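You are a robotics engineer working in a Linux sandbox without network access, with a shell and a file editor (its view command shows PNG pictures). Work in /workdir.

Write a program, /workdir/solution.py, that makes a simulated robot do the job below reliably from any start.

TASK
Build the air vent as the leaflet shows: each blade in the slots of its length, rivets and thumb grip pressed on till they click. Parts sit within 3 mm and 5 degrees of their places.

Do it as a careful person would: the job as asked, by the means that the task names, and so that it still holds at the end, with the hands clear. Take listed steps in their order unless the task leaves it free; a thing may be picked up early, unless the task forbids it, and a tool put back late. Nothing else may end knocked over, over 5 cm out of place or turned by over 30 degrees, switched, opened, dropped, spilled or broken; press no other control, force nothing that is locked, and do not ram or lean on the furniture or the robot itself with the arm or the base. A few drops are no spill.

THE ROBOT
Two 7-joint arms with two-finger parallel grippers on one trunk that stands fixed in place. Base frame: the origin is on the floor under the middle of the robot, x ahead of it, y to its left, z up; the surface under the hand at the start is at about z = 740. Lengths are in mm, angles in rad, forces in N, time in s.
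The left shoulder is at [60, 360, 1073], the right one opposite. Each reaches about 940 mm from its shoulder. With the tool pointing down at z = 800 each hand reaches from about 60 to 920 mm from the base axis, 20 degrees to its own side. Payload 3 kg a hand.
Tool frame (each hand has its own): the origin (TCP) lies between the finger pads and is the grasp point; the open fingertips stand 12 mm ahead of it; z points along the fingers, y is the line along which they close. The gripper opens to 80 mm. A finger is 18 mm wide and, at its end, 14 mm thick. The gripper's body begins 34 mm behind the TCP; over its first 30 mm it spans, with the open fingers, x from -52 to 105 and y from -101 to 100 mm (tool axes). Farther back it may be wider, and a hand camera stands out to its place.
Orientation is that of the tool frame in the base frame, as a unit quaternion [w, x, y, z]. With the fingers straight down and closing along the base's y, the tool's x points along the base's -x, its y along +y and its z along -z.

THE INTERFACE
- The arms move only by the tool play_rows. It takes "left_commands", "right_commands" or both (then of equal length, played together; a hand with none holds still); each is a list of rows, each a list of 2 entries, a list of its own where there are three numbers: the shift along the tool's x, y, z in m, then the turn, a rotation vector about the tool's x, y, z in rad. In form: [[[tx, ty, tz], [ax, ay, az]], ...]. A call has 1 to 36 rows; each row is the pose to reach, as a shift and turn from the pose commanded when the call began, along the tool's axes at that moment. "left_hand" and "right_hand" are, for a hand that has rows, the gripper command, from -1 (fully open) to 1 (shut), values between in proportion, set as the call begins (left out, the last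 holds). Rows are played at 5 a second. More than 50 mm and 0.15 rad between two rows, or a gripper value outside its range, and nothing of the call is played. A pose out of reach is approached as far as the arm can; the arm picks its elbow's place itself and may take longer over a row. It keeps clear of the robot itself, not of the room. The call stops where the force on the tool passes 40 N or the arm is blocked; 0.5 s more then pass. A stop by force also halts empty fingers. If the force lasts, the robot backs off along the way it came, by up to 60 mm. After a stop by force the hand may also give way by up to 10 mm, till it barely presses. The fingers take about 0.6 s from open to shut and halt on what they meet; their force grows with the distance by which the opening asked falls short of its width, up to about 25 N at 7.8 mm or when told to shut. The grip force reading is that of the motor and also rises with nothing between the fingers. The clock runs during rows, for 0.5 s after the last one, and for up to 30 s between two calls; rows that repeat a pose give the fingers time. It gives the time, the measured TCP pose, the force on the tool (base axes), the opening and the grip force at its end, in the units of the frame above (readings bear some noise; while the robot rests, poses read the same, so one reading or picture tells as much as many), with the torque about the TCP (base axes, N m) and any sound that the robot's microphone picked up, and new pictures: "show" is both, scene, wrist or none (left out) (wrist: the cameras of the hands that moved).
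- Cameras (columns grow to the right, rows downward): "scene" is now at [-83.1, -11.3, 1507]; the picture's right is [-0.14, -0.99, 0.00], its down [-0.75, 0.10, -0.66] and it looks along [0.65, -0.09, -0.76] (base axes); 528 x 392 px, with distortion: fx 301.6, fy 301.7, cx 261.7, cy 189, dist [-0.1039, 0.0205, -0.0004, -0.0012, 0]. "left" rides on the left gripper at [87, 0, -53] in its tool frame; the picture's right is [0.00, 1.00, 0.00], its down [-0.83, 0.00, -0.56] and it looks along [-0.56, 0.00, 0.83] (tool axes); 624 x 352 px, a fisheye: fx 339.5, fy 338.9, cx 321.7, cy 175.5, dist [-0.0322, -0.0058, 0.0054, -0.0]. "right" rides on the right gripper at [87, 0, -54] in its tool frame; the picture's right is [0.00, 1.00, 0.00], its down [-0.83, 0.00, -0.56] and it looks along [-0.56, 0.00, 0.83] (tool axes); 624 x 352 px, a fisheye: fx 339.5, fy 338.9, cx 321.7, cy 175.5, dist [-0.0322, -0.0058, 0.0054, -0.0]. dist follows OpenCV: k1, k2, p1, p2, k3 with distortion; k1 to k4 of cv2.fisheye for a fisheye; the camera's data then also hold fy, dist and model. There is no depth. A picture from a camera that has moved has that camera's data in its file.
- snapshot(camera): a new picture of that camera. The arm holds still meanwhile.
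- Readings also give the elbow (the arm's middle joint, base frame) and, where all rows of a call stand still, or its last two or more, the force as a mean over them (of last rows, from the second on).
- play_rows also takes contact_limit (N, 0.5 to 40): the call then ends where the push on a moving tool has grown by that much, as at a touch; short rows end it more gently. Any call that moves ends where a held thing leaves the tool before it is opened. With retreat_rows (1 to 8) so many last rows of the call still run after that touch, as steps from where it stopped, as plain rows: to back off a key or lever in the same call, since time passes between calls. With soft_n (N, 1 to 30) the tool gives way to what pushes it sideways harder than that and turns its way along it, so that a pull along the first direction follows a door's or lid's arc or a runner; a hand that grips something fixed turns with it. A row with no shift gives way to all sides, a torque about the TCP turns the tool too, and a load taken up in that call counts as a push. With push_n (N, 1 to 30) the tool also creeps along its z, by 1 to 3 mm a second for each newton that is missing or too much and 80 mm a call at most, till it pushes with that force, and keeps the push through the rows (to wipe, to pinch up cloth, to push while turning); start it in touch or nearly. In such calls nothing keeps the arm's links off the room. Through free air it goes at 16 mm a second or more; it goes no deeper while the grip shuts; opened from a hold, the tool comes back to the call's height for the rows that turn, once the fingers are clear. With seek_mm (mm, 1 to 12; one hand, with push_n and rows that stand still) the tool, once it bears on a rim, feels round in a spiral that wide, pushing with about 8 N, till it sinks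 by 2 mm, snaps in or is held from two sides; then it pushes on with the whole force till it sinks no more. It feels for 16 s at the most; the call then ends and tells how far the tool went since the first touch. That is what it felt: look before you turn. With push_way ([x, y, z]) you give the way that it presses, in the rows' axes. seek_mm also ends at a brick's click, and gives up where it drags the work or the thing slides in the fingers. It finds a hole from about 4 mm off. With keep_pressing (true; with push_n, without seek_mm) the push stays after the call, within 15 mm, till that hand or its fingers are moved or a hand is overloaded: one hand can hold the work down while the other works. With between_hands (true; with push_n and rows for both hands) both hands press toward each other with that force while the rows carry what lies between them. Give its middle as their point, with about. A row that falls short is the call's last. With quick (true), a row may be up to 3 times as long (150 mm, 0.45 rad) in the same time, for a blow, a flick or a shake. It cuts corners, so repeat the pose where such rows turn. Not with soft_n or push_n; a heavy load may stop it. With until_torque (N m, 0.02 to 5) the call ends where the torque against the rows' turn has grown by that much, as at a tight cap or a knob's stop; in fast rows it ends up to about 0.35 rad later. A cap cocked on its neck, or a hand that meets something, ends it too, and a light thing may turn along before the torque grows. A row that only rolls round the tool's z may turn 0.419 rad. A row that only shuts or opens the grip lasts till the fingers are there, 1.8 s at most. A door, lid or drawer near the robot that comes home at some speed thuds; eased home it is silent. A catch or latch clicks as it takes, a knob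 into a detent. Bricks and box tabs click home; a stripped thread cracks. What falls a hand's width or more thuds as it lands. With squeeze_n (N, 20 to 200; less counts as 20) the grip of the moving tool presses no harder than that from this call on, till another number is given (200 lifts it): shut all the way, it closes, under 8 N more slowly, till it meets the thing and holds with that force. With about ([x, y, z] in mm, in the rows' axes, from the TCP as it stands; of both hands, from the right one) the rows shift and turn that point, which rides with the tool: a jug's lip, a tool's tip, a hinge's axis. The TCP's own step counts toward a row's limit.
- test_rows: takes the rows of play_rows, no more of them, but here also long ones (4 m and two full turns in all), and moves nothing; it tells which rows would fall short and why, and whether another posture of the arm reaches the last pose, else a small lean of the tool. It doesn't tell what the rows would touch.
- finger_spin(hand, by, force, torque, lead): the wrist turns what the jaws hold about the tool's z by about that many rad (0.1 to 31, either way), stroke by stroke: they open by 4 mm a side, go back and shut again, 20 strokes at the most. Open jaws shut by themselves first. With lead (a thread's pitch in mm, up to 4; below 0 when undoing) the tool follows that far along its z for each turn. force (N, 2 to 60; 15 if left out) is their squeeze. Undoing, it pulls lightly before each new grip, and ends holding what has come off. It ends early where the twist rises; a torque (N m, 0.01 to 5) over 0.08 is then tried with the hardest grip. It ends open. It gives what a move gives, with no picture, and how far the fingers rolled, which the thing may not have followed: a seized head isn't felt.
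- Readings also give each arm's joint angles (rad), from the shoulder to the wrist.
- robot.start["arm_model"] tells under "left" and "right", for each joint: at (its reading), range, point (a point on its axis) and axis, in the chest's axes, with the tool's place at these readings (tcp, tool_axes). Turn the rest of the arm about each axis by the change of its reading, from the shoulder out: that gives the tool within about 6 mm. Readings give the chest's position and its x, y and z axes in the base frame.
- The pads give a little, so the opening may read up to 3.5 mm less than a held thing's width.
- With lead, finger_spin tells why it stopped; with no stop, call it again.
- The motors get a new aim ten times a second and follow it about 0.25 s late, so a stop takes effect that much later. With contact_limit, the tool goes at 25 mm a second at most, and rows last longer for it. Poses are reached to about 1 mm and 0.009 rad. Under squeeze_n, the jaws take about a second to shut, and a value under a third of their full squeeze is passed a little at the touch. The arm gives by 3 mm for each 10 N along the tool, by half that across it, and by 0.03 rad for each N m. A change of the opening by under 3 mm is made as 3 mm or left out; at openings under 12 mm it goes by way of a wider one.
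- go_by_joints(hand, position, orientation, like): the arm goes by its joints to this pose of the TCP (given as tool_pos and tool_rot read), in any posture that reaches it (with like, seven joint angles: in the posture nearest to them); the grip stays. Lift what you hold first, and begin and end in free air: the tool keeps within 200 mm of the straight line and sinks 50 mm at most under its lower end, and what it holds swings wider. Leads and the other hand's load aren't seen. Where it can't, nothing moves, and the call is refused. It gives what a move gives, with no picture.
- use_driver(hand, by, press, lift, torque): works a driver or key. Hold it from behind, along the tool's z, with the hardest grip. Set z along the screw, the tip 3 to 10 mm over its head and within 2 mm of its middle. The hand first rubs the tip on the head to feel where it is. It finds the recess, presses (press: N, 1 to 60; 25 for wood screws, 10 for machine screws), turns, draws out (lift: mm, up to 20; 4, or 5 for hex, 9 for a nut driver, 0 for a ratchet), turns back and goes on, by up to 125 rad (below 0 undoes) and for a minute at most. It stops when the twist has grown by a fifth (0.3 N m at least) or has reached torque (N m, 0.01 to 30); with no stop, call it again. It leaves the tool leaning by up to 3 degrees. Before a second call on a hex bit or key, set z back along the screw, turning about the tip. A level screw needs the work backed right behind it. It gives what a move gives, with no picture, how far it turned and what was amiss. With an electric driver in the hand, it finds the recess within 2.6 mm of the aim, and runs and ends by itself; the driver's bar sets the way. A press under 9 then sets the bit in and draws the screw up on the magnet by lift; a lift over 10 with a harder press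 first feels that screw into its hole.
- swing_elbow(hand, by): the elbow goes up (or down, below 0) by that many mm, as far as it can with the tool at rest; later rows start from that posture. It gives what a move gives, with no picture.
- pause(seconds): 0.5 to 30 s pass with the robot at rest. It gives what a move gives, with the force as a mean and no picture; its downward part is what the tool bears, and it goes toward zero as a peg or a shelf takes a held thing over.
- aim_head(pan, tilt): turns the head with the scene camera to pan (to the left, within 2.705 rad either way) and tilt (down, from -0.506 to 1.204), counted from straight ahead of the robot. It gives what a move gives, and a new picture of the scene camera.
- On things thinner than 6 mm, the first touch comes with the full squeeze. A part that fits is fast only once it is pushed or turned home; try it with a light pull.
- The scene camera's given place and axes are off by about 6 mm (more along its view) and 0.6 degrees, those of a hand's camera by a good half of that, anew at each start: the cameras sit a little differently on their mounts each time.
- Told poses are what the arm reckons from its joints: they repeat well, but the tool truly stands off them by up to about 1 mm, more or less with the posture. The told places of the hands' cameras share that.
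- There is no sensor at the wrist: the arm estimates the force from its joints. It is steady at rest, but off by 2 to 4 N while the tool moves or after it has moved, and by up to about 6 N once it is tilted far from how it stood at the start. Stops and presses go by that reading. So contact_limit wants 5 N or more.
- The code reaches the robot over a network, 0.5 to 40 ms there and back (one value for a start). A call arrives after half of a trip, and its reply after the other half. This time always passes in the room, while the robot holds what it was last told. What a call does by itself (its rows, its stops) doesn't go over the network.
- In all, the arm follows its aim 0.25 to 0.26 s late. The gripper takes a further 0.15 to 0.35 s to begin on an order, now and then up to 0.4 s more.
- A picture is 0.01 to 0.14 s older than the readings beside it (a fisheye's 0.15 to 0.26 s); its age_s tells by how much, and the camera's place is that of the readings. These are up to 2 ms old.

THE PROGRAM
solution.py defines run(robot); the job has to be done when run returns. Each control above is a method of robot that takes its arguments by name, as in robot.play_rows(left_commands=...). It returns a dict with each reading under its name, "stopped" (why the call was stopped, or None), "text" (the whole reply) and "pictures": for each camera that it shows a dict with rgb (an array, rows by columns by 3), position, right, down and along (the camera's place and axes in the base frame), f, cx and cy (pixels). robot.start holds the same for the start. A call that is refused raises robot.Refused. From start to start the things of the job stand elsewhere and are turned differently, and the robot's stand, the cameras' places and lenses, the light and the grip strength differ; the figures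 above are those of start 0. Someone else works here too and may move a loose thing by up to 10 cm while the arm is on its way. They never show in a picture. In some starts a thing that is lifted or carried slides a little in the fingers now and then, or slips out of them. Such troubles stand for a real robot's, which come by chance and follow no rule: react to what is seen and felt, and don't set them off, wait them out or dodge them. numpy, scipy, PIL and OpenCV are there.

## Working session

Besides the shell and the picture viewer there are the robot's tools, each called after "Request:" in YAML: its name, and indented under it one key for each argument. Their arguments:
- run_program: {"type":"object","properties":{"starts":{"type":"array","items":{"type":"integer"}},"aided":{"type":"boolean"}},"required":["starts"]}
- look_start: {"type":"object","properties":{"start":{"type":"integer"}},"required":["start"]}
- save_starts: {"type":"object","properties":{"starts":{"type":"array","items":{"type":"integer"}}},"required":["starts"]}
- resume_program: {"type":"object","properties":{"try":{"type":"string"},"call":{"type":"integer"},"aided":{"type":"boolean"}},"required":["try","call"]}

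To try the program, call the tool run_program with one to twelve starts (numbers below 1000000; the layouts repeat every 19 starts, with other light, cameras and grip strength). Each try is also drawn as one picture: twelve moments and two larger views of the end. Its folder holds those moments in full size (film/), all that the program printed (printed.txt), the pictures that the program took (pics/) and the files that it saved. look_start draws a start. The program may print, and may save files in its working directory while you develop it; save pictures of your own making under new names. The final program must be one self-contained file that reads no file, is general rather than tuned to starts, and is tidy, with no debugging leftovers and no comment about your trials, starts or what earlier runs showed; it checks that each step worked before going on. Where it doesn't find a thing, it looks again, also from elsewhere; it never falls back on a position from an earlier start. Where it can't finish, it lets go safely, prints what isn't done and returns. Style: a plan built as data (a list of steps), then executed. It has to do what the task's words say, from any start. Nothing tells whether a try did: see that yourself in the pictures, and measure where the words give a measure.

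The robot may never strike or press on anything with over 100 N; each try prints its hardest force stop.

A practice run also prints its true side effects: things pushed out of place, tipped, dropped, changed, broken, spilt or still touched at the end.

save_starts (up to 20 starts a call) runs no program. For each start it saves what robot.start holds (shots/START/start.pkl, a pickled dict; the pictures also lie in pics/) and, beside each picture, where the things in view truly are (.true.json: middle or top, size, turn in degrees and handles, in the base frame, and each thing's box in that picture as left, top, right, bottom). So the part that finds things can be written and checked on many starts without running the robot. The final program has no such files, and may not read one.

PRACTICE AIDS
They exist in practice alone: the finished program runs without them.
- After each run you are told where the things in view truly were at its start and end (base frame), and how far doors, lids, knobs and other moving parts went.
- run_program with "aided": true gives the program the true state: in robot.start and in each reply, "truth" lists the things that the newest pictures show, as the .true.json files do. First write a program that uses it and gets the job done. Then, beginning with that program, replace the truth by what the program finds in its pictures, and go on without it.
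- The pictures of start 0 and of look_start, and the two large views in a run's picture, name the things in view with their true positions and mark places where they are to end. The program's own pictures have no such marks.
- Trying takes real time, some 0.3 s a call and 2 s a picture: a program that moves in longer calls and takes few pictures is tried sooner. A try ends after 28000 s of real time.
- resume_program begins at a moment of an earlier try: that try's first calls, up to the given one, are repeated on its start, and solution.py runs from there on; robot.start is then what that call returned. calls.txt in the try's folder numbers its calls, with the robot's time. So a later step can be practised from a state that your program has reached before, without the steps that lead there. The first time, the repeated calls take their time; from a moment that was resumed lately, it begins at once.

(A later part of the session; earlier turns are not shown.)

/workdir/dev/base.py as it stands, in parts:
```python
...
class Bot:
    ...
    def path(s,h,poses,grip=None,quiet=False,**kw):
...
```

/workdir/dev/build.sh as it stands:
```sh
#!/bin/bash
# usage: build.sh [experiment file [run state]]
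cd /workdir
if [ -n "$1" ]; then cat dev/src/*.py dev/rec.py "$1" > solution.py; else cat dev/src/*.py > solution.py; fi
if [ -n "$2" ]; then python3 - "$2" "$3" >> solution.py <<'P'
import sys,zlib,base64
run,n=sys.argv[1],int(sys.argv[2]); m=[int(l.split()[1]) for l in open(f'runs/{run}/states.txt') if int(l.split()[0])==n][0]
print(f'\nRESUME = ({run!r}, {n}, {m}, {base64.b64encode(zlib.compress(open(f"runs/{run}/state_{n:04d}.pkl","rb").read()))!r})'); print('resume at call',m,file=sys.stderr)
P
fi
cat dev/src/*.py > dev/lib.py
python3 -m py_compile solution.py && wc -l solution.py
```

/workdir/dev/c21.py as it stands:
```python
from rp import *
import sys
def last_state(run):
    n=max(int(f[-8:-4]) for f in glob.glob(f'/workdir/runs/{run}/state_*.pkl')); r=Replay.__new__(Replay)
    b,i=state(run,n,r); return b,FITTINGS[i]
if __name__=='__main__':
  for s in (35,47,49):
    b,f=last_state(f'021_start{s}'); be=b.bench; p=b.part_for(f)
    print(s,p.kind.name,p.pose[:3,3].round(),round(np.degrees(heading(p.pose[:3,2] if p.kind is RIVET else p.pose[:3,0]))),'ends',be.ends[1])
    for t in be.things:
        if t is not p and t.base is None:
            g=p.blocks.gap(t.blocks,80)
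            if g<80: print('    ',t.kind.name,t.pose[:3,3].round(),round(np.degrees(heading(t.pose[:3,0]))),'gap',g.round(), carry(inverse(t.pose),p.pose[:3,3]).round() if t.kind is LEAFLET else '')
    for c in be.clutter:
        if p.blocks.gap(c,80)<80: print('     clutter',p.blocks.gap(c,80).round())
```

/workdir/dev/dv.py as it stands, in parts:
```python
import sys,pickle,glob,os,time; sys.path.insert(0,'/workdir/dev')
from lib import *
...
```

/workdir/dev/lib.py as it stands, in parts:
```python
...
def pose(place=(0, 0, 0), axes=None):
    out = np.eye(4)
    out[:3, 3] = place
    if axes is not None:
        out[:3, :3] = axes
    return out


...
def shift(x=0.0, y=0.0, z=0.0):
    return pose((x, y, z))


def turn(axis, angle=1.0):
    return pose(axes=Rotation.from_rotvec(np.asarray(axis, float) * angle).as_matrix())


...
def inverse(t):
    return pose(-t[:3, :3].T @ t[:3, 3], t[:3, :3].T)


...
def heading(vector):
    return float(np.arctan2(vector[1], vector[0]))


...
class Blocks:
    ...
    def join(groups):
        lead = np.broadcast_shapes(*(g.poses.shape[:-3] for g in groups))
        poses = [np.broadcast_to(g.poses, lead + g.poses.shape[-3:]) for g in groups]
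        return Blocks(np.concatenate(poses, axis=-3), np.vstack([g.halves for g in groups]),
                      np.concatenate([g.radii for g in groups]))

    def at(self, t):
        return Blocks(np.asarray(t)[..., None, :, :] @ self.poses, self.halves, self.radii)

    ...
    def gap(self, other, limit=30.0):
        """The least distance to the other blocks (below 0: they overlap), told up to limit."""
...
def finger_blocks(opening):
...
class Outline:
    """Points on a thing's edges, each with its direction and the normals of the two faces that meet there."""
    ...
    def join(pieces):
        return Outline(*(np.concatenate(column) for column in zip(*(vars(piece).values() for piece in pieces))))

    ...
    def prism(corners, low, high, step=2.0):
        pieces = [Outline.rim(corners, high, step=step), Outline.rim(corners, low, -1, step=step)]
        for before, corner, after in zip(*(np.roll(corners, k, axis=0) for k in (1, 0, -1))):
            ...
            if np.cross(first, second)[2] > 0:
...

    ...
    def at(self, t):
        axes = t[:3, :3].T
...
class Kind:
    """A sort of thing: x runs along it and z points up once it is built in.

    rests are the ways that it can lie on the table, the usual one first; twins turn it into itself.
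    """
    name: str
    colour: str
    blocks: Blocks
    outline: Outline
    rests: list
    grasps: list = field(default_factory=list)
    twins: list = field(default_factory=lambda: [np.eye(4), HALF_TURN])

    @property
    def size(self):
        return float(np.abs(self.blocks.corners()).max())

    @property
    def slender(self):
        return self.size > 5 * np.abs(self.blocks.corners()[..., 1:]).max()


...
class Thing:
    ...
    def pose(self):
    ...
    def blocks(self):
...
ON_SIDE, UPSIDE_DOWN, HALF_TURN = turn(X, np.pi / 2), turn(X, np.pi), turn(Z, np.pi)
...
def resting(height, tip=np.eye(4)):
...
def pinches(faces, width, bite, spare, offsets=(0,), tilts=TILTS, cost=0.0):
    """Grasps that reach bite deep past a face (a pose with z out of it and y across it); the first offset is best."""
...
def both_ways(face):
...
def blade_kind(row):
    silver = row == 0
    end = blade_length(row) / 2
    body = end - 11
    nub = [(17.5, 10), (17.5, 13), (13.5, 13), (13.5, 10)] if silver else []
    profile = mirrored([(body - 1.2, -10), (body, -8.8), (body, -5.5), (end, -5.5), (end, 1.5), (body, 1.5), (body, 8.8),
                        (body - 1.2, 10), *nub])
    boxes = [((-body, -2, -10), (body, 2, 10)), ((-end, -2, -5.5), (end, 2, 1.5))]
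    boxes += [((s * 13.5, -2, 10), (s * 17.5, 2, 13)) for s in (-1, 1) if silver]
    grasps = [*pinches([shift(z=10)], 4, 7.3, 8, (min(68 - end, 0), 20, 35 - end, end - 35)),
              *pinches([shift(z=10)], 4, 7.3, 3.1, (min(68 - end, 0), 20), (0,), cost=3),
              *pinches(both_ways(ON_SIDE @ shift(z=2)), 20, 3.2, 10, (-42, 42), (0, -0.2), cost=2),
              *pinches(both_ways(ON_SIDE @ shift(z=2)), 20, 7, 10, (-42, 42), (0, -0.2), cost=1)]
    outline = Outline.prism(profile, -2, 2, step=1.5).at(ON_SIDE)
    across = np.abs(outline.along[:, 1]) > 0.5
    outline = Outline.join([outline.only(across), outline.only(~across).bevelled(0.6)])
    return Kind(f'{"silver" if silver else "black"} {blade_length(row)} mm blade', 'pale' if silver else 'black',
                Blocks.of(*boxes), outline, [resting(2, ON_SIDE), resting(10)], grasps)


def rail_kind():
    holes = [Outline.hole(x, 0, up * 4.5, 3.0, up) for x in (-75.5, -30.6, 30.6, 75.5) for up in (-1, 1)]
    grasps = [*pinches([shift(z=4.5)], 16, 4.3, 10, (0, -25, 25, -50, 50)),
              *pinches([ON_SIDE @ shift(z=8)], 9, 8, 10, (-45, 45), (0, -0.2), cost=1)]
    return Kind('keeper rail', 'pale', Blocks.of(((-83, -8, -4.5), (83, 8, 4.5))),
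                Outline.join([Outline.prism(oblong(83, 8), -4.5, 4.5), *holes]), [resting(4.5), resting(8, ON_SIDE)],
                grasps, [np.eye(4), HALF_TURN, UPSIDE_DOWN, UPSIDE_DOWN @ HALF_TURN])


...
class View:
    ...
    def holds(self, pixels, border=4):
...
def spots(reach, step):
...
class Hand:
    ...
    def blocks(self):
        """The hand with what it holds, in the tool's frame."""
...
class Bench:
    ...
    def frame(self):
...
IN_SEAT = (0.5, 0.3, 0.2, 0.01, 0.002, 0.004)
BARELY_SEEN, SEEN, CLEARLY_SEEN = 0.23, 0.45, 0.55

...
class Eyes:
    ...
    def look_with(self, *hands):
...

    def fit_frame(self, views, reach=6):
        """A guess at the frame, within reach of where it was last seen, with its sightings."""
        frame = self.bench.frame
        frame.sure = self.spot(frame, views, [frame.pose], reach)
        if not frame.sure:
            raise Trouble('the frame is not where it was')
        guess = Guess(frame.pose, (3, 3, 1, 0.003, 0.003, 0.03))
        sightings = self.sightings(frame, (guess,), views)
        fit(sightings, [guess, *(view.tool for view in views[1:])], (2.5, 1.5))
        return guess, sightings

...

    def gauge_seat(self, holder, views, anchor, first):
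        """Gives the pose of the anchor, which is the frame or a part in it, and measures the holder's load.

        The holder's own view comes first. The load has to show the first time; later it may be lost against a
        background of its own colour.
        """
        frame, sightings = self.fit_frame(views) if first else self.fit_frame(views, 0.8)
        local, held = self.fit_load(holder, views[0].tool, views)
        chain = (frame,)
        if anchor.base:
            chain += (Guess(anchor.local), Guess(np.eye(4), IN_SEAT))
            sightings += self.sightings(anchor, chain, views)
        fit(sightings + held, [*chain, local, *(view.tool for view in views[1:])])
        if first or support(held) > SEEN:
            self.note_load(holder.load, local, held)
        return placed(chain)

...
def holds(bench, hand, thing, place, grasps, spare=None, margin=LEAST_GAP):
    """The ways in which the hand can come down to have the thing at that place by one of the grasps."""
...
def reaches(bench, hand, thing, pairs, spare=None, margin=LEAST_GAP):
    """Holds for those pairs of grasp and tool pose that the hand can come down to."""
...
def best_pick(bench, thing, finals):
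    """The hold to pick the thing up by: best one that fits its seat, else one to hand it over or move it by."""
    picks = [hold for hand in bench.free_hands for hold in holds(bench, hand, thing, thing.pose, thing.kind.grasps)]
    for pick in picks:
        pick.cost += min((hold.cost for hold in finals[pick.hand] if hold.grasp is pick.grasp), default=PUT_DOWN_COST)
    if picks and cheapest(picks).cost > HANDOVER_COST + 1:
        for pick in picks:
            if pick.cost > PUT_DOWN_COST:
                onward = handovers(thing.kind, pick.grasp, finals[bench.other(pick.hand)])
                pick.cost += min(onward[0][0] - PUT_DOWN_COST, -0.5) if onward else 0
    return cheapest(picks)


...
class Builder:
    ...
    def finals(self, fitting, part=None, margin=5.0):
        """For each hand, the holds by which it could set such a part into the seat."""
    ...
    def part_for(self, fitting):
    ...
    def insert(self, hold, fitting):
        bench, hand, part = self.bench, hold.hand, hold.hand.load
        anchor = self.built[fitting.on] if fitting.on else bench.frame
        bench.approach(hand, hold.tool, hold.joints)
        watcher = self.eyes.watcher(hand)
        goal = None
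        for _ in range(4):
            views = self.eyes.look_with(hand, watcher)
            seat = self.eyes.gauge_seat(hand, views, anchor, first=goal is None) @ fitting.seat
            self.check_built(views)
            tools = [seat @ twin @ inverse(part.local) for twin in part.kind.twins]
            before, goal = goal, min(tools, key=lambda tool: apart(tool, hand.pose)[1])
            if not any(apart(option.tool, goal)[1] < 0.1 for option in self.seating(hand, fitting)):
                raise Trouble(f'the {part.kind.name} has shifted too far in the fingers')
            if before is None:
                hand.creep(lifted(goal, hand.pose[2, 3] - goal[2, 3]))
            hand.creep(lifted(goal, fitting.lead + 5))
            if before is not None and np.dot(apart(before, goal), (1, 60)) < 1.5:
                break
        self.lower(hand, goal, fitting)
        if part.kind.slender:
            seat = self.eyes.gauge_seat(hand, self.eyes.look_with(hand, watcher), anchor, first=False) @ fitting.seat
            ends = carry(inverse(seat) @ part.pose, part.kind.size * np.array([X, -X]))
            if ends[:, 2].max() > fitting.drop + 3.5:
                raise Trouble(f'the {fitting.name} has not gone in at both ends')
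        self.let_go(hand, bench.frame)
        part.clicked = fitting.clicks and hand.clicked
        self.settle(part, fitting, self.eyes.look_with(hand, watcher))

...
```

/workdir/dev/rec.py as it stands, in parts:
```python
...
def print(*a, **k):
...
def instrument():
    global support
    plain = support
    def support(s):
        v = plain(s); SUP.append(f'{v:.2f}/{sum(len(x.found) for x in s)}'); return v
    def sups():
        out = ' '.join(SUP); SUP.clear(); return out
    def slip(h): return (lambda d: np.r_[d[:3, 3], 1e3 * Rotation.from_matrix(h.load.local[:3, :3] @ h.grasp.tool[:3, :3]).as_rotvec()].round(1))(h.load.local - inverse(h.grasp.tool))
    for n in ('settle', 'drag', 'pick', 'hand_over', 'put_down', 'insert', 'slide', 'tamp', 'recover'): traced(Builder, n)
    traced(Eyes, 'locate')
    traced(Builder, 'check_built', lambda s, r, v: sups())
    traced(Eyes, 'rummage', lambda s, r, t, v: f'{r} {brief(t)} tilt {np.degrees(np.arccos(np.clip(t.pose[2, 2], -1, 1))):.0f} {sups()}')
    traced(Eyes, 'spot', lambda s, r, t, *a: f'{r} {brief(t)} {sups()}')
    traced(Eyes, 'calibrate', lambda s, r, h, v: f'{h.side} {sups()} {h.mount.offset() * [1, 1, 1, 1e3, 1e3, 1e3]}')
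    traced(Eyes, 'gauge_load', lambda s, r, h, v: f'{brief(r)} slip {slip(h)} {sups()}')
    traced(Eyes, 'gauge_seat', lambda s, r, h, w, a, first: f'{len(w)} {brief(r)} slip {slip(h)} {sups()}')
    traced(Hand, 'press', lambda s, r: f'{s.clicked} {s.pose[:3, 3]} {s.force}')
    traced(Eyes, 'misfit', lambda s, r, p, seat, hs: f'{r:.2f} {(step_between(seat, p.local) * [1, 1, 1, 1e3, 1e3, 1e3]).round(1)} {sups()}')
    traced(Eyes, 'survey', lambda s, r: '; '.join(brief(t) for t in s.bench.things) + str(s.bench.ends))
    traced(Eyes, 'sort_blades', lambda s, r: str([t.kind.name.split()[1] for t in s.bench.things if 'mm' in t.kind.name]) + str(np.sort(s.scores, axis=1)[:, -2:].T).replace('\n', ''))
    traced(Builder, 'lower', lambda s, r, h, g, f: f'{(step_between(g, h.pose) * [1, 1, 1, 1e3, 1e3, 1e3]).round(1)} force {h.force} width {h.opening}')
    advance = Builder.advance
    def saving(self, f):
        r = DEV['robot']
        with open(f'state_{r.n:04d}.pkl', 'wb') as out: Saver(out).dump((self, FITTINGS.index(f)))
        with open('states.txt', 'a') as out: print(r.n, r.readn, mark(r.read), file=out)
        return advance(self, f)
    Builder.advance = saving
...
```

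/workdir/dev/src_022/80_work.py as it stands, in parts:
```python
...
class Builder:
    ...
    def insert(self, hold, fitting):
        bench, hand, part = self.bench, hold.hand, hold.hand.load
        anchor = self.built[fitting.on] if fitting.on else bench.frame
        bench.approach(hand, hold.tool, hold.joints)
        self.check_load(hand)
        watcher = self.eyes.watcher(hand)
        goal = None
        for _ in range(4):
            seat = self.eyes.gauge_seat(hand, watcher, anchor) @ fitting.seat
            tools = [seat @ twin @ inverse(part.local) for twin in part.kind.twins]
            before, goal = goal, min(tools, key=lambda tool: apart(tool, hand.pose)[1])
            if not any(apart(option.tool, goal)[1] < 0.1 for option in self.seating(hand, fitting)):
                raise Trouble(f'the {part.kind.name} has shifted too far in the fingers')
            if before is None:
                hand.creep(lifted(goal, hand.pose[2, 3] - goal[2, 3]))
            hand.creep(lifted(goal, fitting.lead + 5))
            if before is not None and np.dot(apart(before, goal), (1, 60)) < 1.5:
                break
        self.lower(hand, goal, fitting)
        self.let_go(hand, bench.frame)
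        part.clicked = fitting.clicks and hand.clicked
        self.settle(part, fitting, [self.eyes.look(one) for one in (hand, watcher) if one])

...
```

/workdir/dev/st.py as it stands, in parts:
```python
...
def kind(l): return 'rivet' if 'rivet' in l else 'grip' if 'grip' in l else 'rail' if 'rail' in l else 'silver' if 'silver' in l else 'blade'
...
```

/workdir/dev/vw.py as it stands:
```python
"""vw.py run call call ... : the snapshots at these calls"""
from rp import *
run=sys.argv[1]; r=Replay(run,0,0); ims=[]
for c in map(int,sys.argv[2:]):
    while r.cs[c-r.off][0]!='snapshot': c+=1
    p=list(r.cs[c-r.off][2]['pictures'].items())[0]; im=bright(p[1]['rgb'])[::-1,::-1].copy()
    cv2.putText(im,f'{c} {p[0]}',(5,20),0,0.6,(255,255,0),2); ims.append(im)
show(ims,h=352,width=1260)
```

View /workdir/pics/a.png

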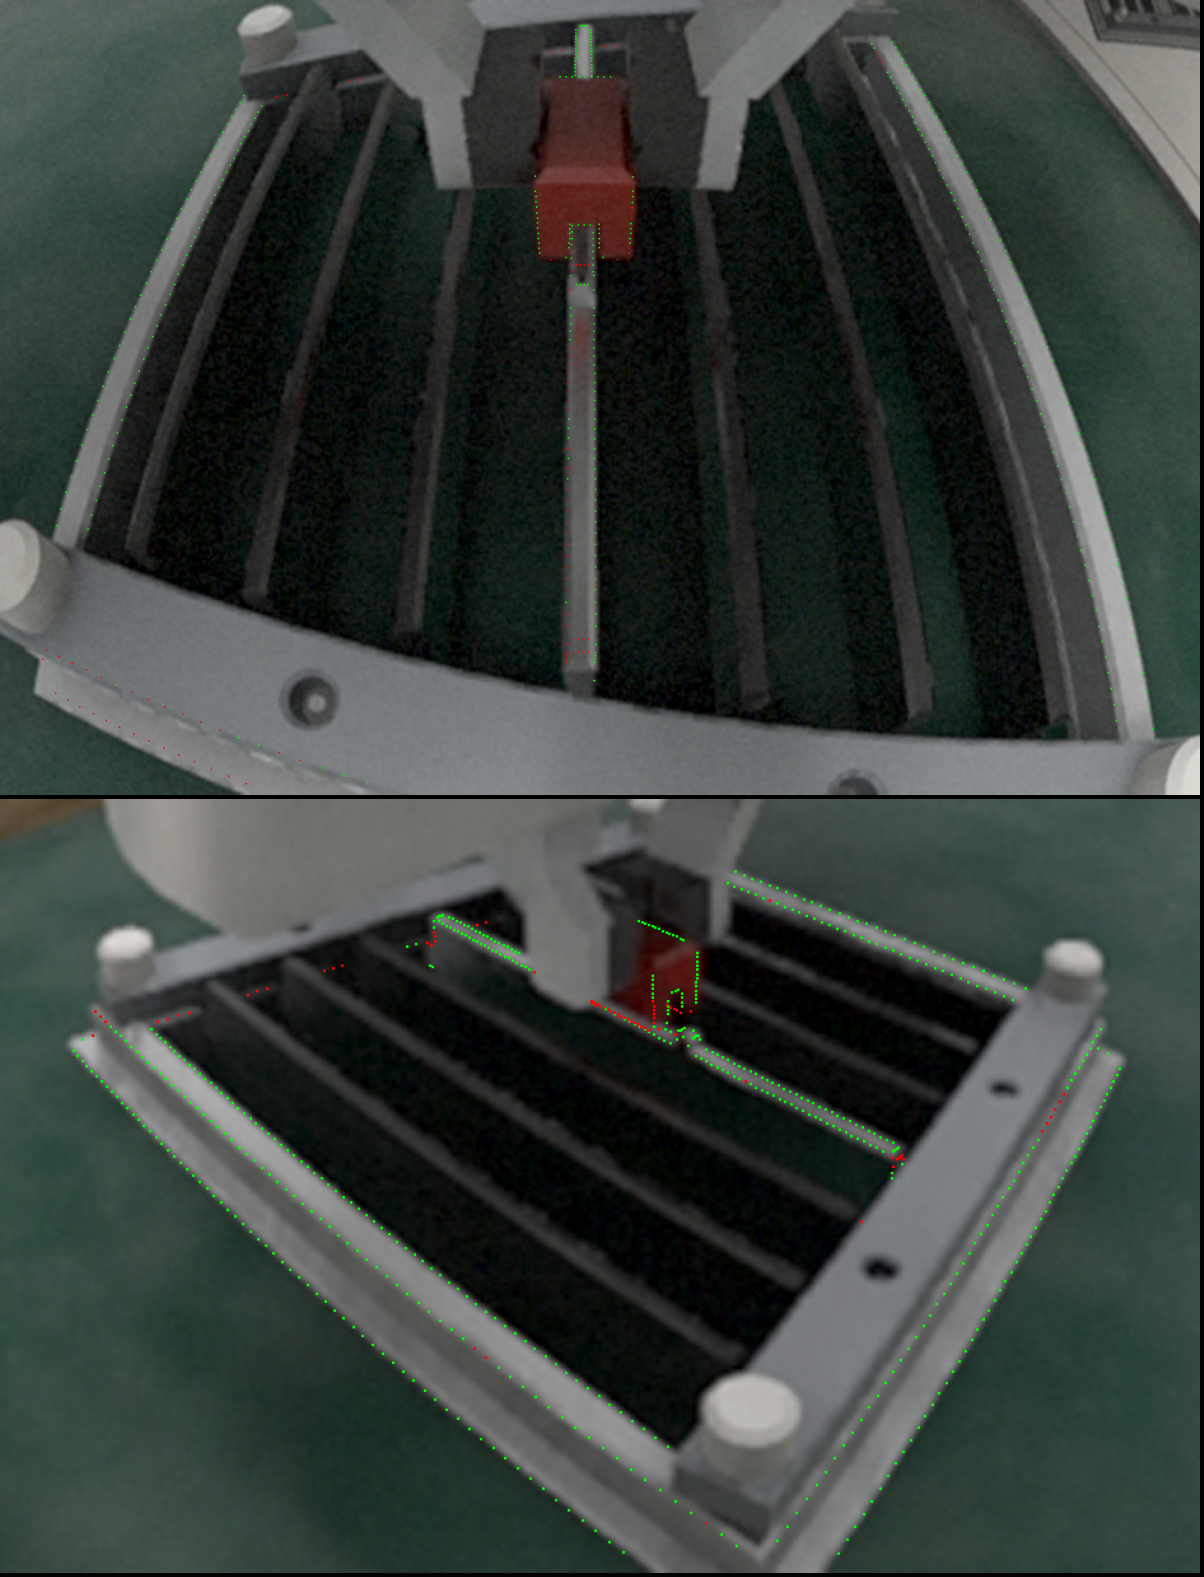

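```bash
cd /workdir; python3 - <<'E'
import sys; sys.path.insert(0,'/workdir/dev'); from ed import *
sub('def fit_frame(self, views, reach=6):','def fit_frame(self, views, reach=NUDGE):')
sub('BARELY_SEEN, SEEN, CLEARLY_SEEN = ','NUDGE = 6.0\nBARELY_SEEN, SEEN, CLEARLY_SEEN = ')
sub('self.fit_frame(views) if first else self.fit_frame(views, 0.8)','self.fit_frame(views, reach)')
sub('def gauge_seat(self, holder, views, anchor, first):','def gauge_seat(self, holder, views, anchor, first=False, reach=NUDGE):')
sub('''        goal = None
        for _ in range(4):
            views = self.eyes.look_with(hand, watcher)
            seat = self.eyes.gauge_seat(hand, views, anchor, first=goal is None) @ fitting.seat
''','''        goal = None
        for reach in (NUDGE, 0.8, 0.8, 0.8):
            views = self.eyes.look_with(hand, watcher)
            seat = self.eyes.gauge_seat(hand, views, anchor, goal is None, reach) @ fitting.seat
''')
sub(', anchor, first=False) @ fitting.seat',', anchor) @ fitting.seat')
sub('lambda s, r, h, w, a, first:','lambda s, r, h, w, *a:')
E
dev/build.sh dev/e0.py; cd dev; cat > c51.py <<'E'
from c25 import *
for s in map(int,sys.argv[1:]):
  b,f=last_state(f'027_start{s}'); be=b.bench; f=[k for k,p in b.built.items() if not p][0]; p=b.part_for(f)
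  L=inverse(be.frame.pose)@p.pose
  print(s,p.kind.name,p.sure,p.pose[:3,3],'in frame',L[:3,3],np.degrees(heading(L[:3,0])).round(),'z axis',L[:3,2],'gap',p.blocks.gap(be.obstacles([p])))
  obstacles=be.obstacles([p])
  for g in p.kind.grasps:
    for tw in p.kind.twins:
      t=p.pose@tw@g.tool
      if t[2,2]<-0.97 and abs(t[2,1])<0.45: print('   ',g.width,g.spare,g.tool[:3,3],finger_blocks(g.width+g.spare).at(t).gap(obstacles,5).round(1),[len(reaches(be,h,p,[(g,t)])) for h in be.hands])
E
python3 c51.py 133 135 144 148; for s in 133 135 144 148; do grep -h "rummage\|TRUTH" ../runs/027_start$s/log.txt | tail -4 | cut -c1-150; done
```

```text
2472 solution.py
133 black 145 mm blade True [561.46 -40.28 752.24] in frame [-27.43 -39.02  -1.76] -174.0 z axis [-0.1   0.99  0.07] gap -0.011358504696778127
    20 10 [-42.  -11.2   0. ] -2.4 [0, 0]
    20 10 [ 42.  -11.2   0. ] -3.4 [0, 0]
    20 10 [ 42.  -11.2  -0. ] -3.4 [0, 0]
    20 10 [ 42.   -12.13  -0.  ] -3.4 [0, 0]
    20 10 [-42.  -11.2   0. ] -2.4 [0, 0]
    20 10 [-42.   -12.13   0.  ] -2.9 [0, 0]
    20 10 [-42.   -7.4   0. ] -4.4 [0, 0]
    20 10 [42.  -7.4  0. ] -3.3 [0, 0]
    20 10 [42.  -7.4 -0. ] -3.3 [0, 0]
    20 10 [42.   -8.33 -0.  ] -3.4 [0, 0]
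    20 10 [-42.   -7.4   0. ] -4.4 [0, 0]
    20 10 [-42.    -8.33   0.  ] -3.8 [0, 0]
135 black 145 mm blade False [634.64 -23.23 753.42] in frame [-41.72 -48.46  -0.58] -177.0 z axis [ 0.04 -1.   -0.04] gap -0.1203994542497604
    20 10 [-42.  -11.2   0. ] -4.8 [0, 0]
    20 10 [-42.   -12.13   0.  ] -4.8 [0, 0]
    20 10 [ 42.  -11.2   0. ] 0.7 [0, 1]
    20 10 [ 42.   -12.13   0.  ] 0.3 [1, 1]
    20 10 [ 42.  -11.2  -0. ] 0.7 [1, 1]
    20 10 [-42.  -11.2   0. ] -4.8 [0, 0]
    20 10 [-42.   -7.4   0. ] -5.0 [0, 0]
    20 10 [-42.    -8.33   0.  ] -4.9 [0, 0]
    20 10 [42.  -7.4  0. ] -2.7 [0, 0]
    20 10 [42.   -8.33  0.  ] -1.1 [0, 0]
    20 10 [42.  -7.4 -0. ] -2.7 [0, 0]
    20 10 [-42.   -7.4   0. ] -5.0 [0, 0]
144 black 137 mm blade True [513.24 163.64 742.42] in frame [  25.92 -129.54  -11.58] -28.0 z axis [ 0.48  0.88 -0.  ] gap -1.8971491044794675e-12
    20 10 [-42.  -11.2   0. ] -3.5 [0, 0]
    20 10 [-42.   -12.13   0.  ] -4.3 [0, 0]
    20 10 [ 42.  -11.2   0. ] -4.4 [0, 0]
    20 10 [ 42.   -12.13   0.  ] -6.3 [0, 0]
    20 10 [ 42.  -11.2  -0. ] -4.4 [0, 0]
    20 10 [ 42.   -12.13  -0.  ] -6.6 [0, 0]
    20 10 [-42.  -11.2   0. ] -3.5 [0, 0]
    20 10 [-42.   -12.13   0.  ] -3.4 [0, 0]
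    20 10 [-42.   -7.4   0. ] -3.5 [0, 0]
    20 10 [-42.    -8.33   0.  ] -4.3 [0, 0]
    20 10 [42.  -7.4  0. ] -8.0 [0, 0]
    20 10 [42.   -8.33  0.  ] -8.8 [0, 0]
    20 10 [42.  -7.4 -0. ] -8.0 [0, 0]
    20 10 [42.   -8.33 -0.  ] -8.2 [0, 0]
    20 10 [-42.   -7.4   0. ] -3.5 [0, 0]
    20 10 [-42.    -8.33   0.  ] -3.8 [0, 0]
148 black 153 mm blade True [504.84  67.65 761.21] in frame [ -2.89 -20.51   7.21] -2.0 z axis [0.01 0.27 0.96] gap -1.044297025697304
350  rummage True black 145 mm blade@(562.0,-40.1,751.5 -74.0) tilt 90 0.69/947 0.69/946 0.69/948 0.16/956 0.62/938 0.67/938
350  TRUTH [561.0, -41.0, 751.0] -74.0 91
364  rummage True black 145 mm blade@(561.5,-40.3,752.2 106.0) tilt 86 0.74/1159 0.74/1158 0.74/1159 0.10/1109 0.70/1078 0.62/1074
364  TRUTH [561.0, -41.0, 751.0] -74.0 91
395  rummage True black 145 mm blade@(634.6,-24.1,753.1 92.5) tilt 90 0.66/1148 0.66/1149 0.66/1148 0.17/1089 0.56/1154 0.65/1153
395  TRUTH [635.0, -24.0, 753.0] -88.0 89
409  rummage True black 145 mm blade@(635.0,-23.9,753.4 92.3) tilt 92 0.65/1266 0.65/1266 0.64/1264 0.10/1202 0.53/1207 0.64/1207
409  TRUTH [635.0, -24.0, 753.0] -88.0 89
364  rummage True black 137 mm blade@(513.2,163.7,742.1 -35.3) tilt 90 0.66/1108 0.38/1109 0.77/1094 0.19/1103 0.77/1096 0.66/1106
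364  TRUTH [513.0, 164.0, 742.0] -35.0 90
378  rummage True black 137 mm blade@(513.2,163.6,742.4 144.6) tilt 90 0.74/1101 0.64/1116 0.73/1101 0.16/1096 0.62/1115 0.74/1101
378  TRUTH [513.0, 164.0, 742.0] -35.0 90
339  rummage True black 153 mm blade@(504.9,68.0,760.6 -19.1) tilt 14 0.82/1126 0.79/1123 0.75/1129 0.46/1163 0.26/1145 0.22/1141
339  TRUTH [504.0, 67.0, 760.0] -19.0 17
353  rummage True black 153 mm blade@(504.8,67.6,761.2 161.0) tilt 16 0.84/1215 0.83/1216 0.81/1232 0.35/1310 0.23/1342 0.26/1342
353  TRUTH [504.0, 67.0, 760.0] -19.0 17
```

```bash
cd /workdir/dev; cat > c52.py <<'E'
from c25 import *
for s in map(int,sys.argv[1:]):
  b,f=last_state(f'027_start{s}'); be=b.bench; f=[k for k,p in b.built.items() if not p][0]; p=b.part_for(f)
  obstacles=be.obstacles([p]); end=p.kind.size; offs=spots(end-15,7)
  print(s,offs, 'slope',p.pose[2,0].round(2))
  for name,G in [(f'flat bite {bite} spare {sp} tilt {tl}',[pinches([fc],20,bite,sp,offs,(tl,)) for fc in (ON_SIDE@shift(z=2),)][0]) for bite in (3.2,) for sp in (10,5) for tl in (0,-0.2,0.2)]+[(f'edge bite {bite} spare {sp} roll {ro}',pinches([shift(z=10)@turn(X,ro)],4,bite,sp,offs,(0,))) for bite in (7.3,5) for sp in (8,5) for ro in (0,)]:
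    gs=[]
    for g in G:
      best=-9;n=0
      for tw in p.kind.twins:
        t=p.pose@tw@g.tool
        if t[2,2]<-0.6 and abs(t[2,1])<0.45: best=max(best,float(finger_blocks(g.width+g.spare).at(t).gap(obstacles,5))); n+=sum(len(reaches(be,h,p,[(g,t)])) for h in be.hands)
      gs.append(f'{best:.1f}'+'*'*bool(n))
    if set(gs)!={'-9.0'}: print('  ',name,' '.join(gs))
E
python3 c52.py 133 135 144 148; python3 vw.py 027_start133 364 >/dev/null; cp ../pics/a.png /tmp/a1.png;  python3 vw.py 027_start144 378 >/dev/null; cp ../pics/a.png /tmp/a2.png; python3 vw.py 027_start148 353 >/dev/null; cp ../pics/a.png /tmp/a3.png; python3 vw.py 027_start135 409 >/dev/null; python3 -c "
import cv2,numpy as np
I=[cv2.resize(cv2.imread(f),(700,395)) for f in ('/tmp/a1.png','../pics/a.png','/tmp/a2.png','/tmp/a3.png')]
cv2.imwrite('../pics/b.png',np.vstack([np.hstack(I[:2]),np.hstack(I[2:])]))"
```

```text
133 [-56. -49. -42. -35. -28. -21. -14.  -7.   0.   7.  14.  21.  28.  35.  42.  49.  56.] slope 0.13
   flat bite 3.2 spare 10 tilt 0 0.9* -1.5 -2.4 -5.8 -6.7 -7.7 -8.4 -7.7 -7.6 -6.9 -6.2 -5.5 -4.8 -4.1 -3.4 -2.7 -2.0
   flat bite 3.2 spare 10 tilt -0.2 0.4* -1.4 -2.8 -5.5 -6.4 -7.3 -8.3 -8.0 -7.7 -7.0 -6.3 -5.5 -4.8 -4.1 -3.4 -2.6 -1.9
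   flat bite 3.2 spare 10 tilt 0.2 0.4* -1.0 -2.9 -4.4 -5.5 -6.4 -7.4 -7.5 -6.7 -6.8 -6.1 -5.5 -4.8 -4.1 -3.4 -2.7 -2.0
   flat bite 3.2 spare 5 tilt 0 0.7* -2.4 -2.4 -5.8 -6.7 -7.7 -8.5 -9.0 -9.0 -9.0 -8.7 -8.0 -7.3 -6.6 -5.9 -5.1 -4.4
   flat bite 3.2 spare 5 tilt -0.2 0.2* -2.3 -2.8 -5.5 -6.4 -7.3 -8.2 -9.0 -9.0 -9.0 -8.8 -8.0 -7.3 -6.6 -5.9 -5.1 -4.4
   flat bite 3.2 spare 5 tilt 0.2 0.2* -1.1 -2.9 -4.4 -5.5 -6.4 -7.4 -8.3 -9.0 -8.4 -8.4 -7.9 -7.3 -6.6 -5.9 -5.2 -4.5
135 [-56. -49. -42. -35. -28. -21. -14.  -7.   0.   7.  14.  21.  28.  35.  42.  49.  56.] slope 0.15
   flat bite 3.2 spare 10 tilt 0 -5.5 -5.2 -4.8 -4.5 -4.2 -3.9 -3.5 -3.2 -2.9 -2.6 -2.2 -1.9 -2.4 -2.4 0.7* 4.3* 5.0*
   flat bite 3.2 spare 10 tilt -0.2 -5.5 -5.1 -4.8 -4.5 -4.2 -3.8 -3.5 -3.2 -2.9 -2.5 -2.2 -1.9 -1.5 -1.1 0.3* 5.0* 5.0*
   flat bite 3.2 spare 10 tilt 0.2 -5.4 -5.1 -4.8 -4.4 -4.1 -3.8 -3.5 -3.1 -2.8 -2.5 -2.2 -1.8 -1.5 -2.3 0.3* 5.0* 5.0*
   flat bite 3.2 spare 5 tilt 0 -3.0 -2.7 -2.3 -2.0 -1.7 -1.4 -1.0 -0.7 -0.4 -0.1 -0.4 -0.4 -2.4 -2.4 0.7* 4.3* 5.0*
   flat bite 3.2 spare 5 tilt -0.2 -3.0 -2.6 -2.3 -2.0 -1.7 -1.3 -1.0 -0.7 -0.4 -0.0 -0.2 0.6* -1.1 -1.1 0.3* 5.0* 5.0*
   flat bite 3.2 spare 5 tilt 0.2 -2.9 -2.6 -2.3 -1.9 -1.6 -1.3 -1.0 -0.6 -0.3 0.0* 0.3* -0.2 -1.2 -2.3 0.3* 5.0* 5.0*
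144 [-49. -42. -35. -28. -21. -14.  -7.   0.   7.  14.  21.  28.  35.  42.  49.] slope -0.01
   flat bite 3.2 spare 10 tilt 0 -6.8 -3.5 -0.1 1.4* 1.3* 1.3* 1.2* 1.2* 1.1* 1.1* 1.1* -1.7 -4.2 -4.4 -4.5
   flat bite 3.2 spare 10 tilt -0.2 -7.6 -4.3 -0.9 1.3* 1.3* 1.3* 1.2* 1.2* 1.1* 1.1* 1.0* -1.1 -4.9 -6.3 -6.7
   flat bite 3.2 spare 10 tilt 0.2 -6.7 -3.4 -0.1 1.4* 1.3* 1.3* 1.3* 1.2* 1.2* 1.1* 1.1* -1.9 -5.0 -6.6 -6.6
   flat bite 3.2 spare 5 tilt 0 -4.6 -1.3 1.4* 1.4* 1.3* 1.3* 1.2* 1.2* 1.1* 1.1* 1.1* 0.4* -3.6 -4.4 -4.4
   flat bite 3.2 spare 5 tilt -0.2 -5.4 -2.1 1.3* 1.3* 1.3* 1.3* 1.2* 1.2* 1.1* 1.1* 1.0* 1.0* -2.9 -5.0 -6.7
   flat bite 3.2 spare 5 tilt 0.2 -4.5 -1.2 1.4* 1.4* 1.3* 1.3* 1.3* 1.2* 1.2* 1.1* 1.1* -0.6 -2.9 -6.6 -6.6
148 [-56. -49. -42. -35. -28. -21. -14.  -7.   0.   7.  14.  21.  28.  35.  42.  49.  56.] slope -0.0
   edge bite 7.3 spare 8 roll 0 -0.8 -0.9 -1.1 -1.4 -1.6 -2.7 -2.7 -2.3 -2.6 -2.3 -2.7 -2.7 -1.6 -1.4 -1.1 -0.9 -0.8
   edge bite 7.3 spare 5 roll 0 0.7* 0.4* 0.2* -0.0 -1.1 -1.2 -1.2 -0.8 -1.1 -0.8 -1.2 -1.2 -1.1 -0.0 0.2* 0.4* 0.7*
   edge bite 5 spare 8 roll 0 -0.7 -0.9 -1.2 -1.4 -1.4 -1.6 -2.5 -1.4 -1.4 -1.4 -2.5 -1.6 -1.4 -1.4 -1.2 -0.9 -0.7
   edge bite 5 spare 5 roll 0 0.8* 0.6* 0.3* 0.1* -1.0 -1.2 -1.2 -0.8 -1.0 -0.8 -1.2 -1.2 -1.0 0.1* 0.3* 0.6* 0.8*
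```

```bash
cd /workdir; python3 - <<'E'
import sys; sys.path.insert(0,'/workdir/dev'); from ed import *
sub('''    rests are the ways that it can lie on the table, the usual one first; twins turn it into itself.
''','''    rests are the ways that it can lie on the table, the usual one first; twins turn it into itself; makeshifts are
    grasps for where there is no room for a better one.
''')
sub('''    twins: list = field(default_factory=lambda: [np.eye(4), HALF_TURN])
''','''    twins: list = field(default_factory=lambda: [np.eye(4), HALF_TURN])
    makeshifts: list = field(default_factory=list)
''')
sub('''    outline = Outline.prism(profile, -2, 2, step=1.5).at(ON_SIDE)
''','''    makeshifts = [*pinches([shift(z=10)], 4, 7.3, 8, (20 - end, end - 20), (0,)),
                  *pinches([shift(z=10)], 4, 5.5, 5, (0, 35 - end, end - 35, 20 - end, end - 20), (0,), cost=3),
                  *(grasp for spare, cost in ((10, 0), (6, 3))
                    for grasp in pinches(both_ways(ON_SIDE @ shift(z=2)), 20, 3.2, spare,
                                         (0, -21, 21, 16 - end, end - 16), (0,), cost))]
    outline = Outline.prism(profile, -2, 2, step=1.5).at(ON_SIDE)
''')
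sub('[resting(2, ON_SIDE), resting(10)], grasps)','[resting(2, ON_SIDE), resting(10)], grasps, makeshifts=makeshifts)')
sub('''    return Kind('keeper rail',''','''    makeshifts = [*pinches([shift(z=4.5)], 16, 4.3, 6, (0, -35, 35, -70, 70), (0,)),
                  *pinches([ON_SIDE @ shift(z=8)], 9, 6, 6, (0, -35, 35, -70, 70), (0,))]
    return Kind('keeper rail',''')
sub('UPSIDE_DOWN @ HALF_TURN])','UPSIDE_DOWN @ HALF_TURN], makeshifts)')
sub('''    picks = [hold for hand in bench.free_hands for hold in holds(bench, hand, thing, thing.pose, thing.kind.grasps)]
''','''    def picks_by(grasps):
        return [hold for hand in bench.free_hands for hold in holds(bench, hand, thing, thing.pose, grasps)]

    picks = picks_by(thing.kind.grasps) or picks_by(thing.kind.makeshifts)
''')
E
dev/build.sh dev/e0.py; cd dev; cat > c53.py <<'E'
from c25 import *
for s in map(int,sys.argv[1:]):
  b,f=last_state(f'027_start{s}'); be=b.bench; f=[k for k,p in b.built.items() if not p][0]; p=b.part_for(f)
  h=best_pick(be,p,b.finals(f,p)); print(s,h and (h.hand.side,round(h.cost,1),h.grasp.width,h.grasp.spare,h.grasp.tool[:3,3]))
E
python3 c53.py 133 135 144 148; cd ..; for s in 133 135 144 148; do grep -n "no way" runs/027_start$s/log.txt | head -1;  done; tail -qn 22 runs/027_start133/states.txt | cut -c1-8 | tr '\n' ' '
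```

```text
2484 solution.py
133 ('right', np.float64(6.1), 20, 10, array([-56.5, -11.2,   0. ]))
135 ('right', np.float64(9.0), 20, 10, array([ 42. , -11.2,   0. ]))
144 ('right', np.float64(6.0), 20, 10, array([ 21. , -11.2,   0. ]))
148 ('left', np.float64(10.4), 4, 5, array([-56.5,   0. ,  16.9]))
120:280  PRINT Trouble: there is no way to pick up the black 145 mm blade.
140:339  PRINT Trouble: there is no way to pick up the black 145 mm blade.
124:294  PRINT Trouble: there is no way to pick up the black 137 mm blade.
106:263  PRINT Trouble: there is no way to pick up the black 153 mm blade.
147 146  155 155  182 181  190 190  218 217  226 226  254 253  262 262  267 267  280 279  282 282  294 293  296 296  308 307  310 310  322 321  324 324  336 335  338 338  350 349  352 352  364 363  
```

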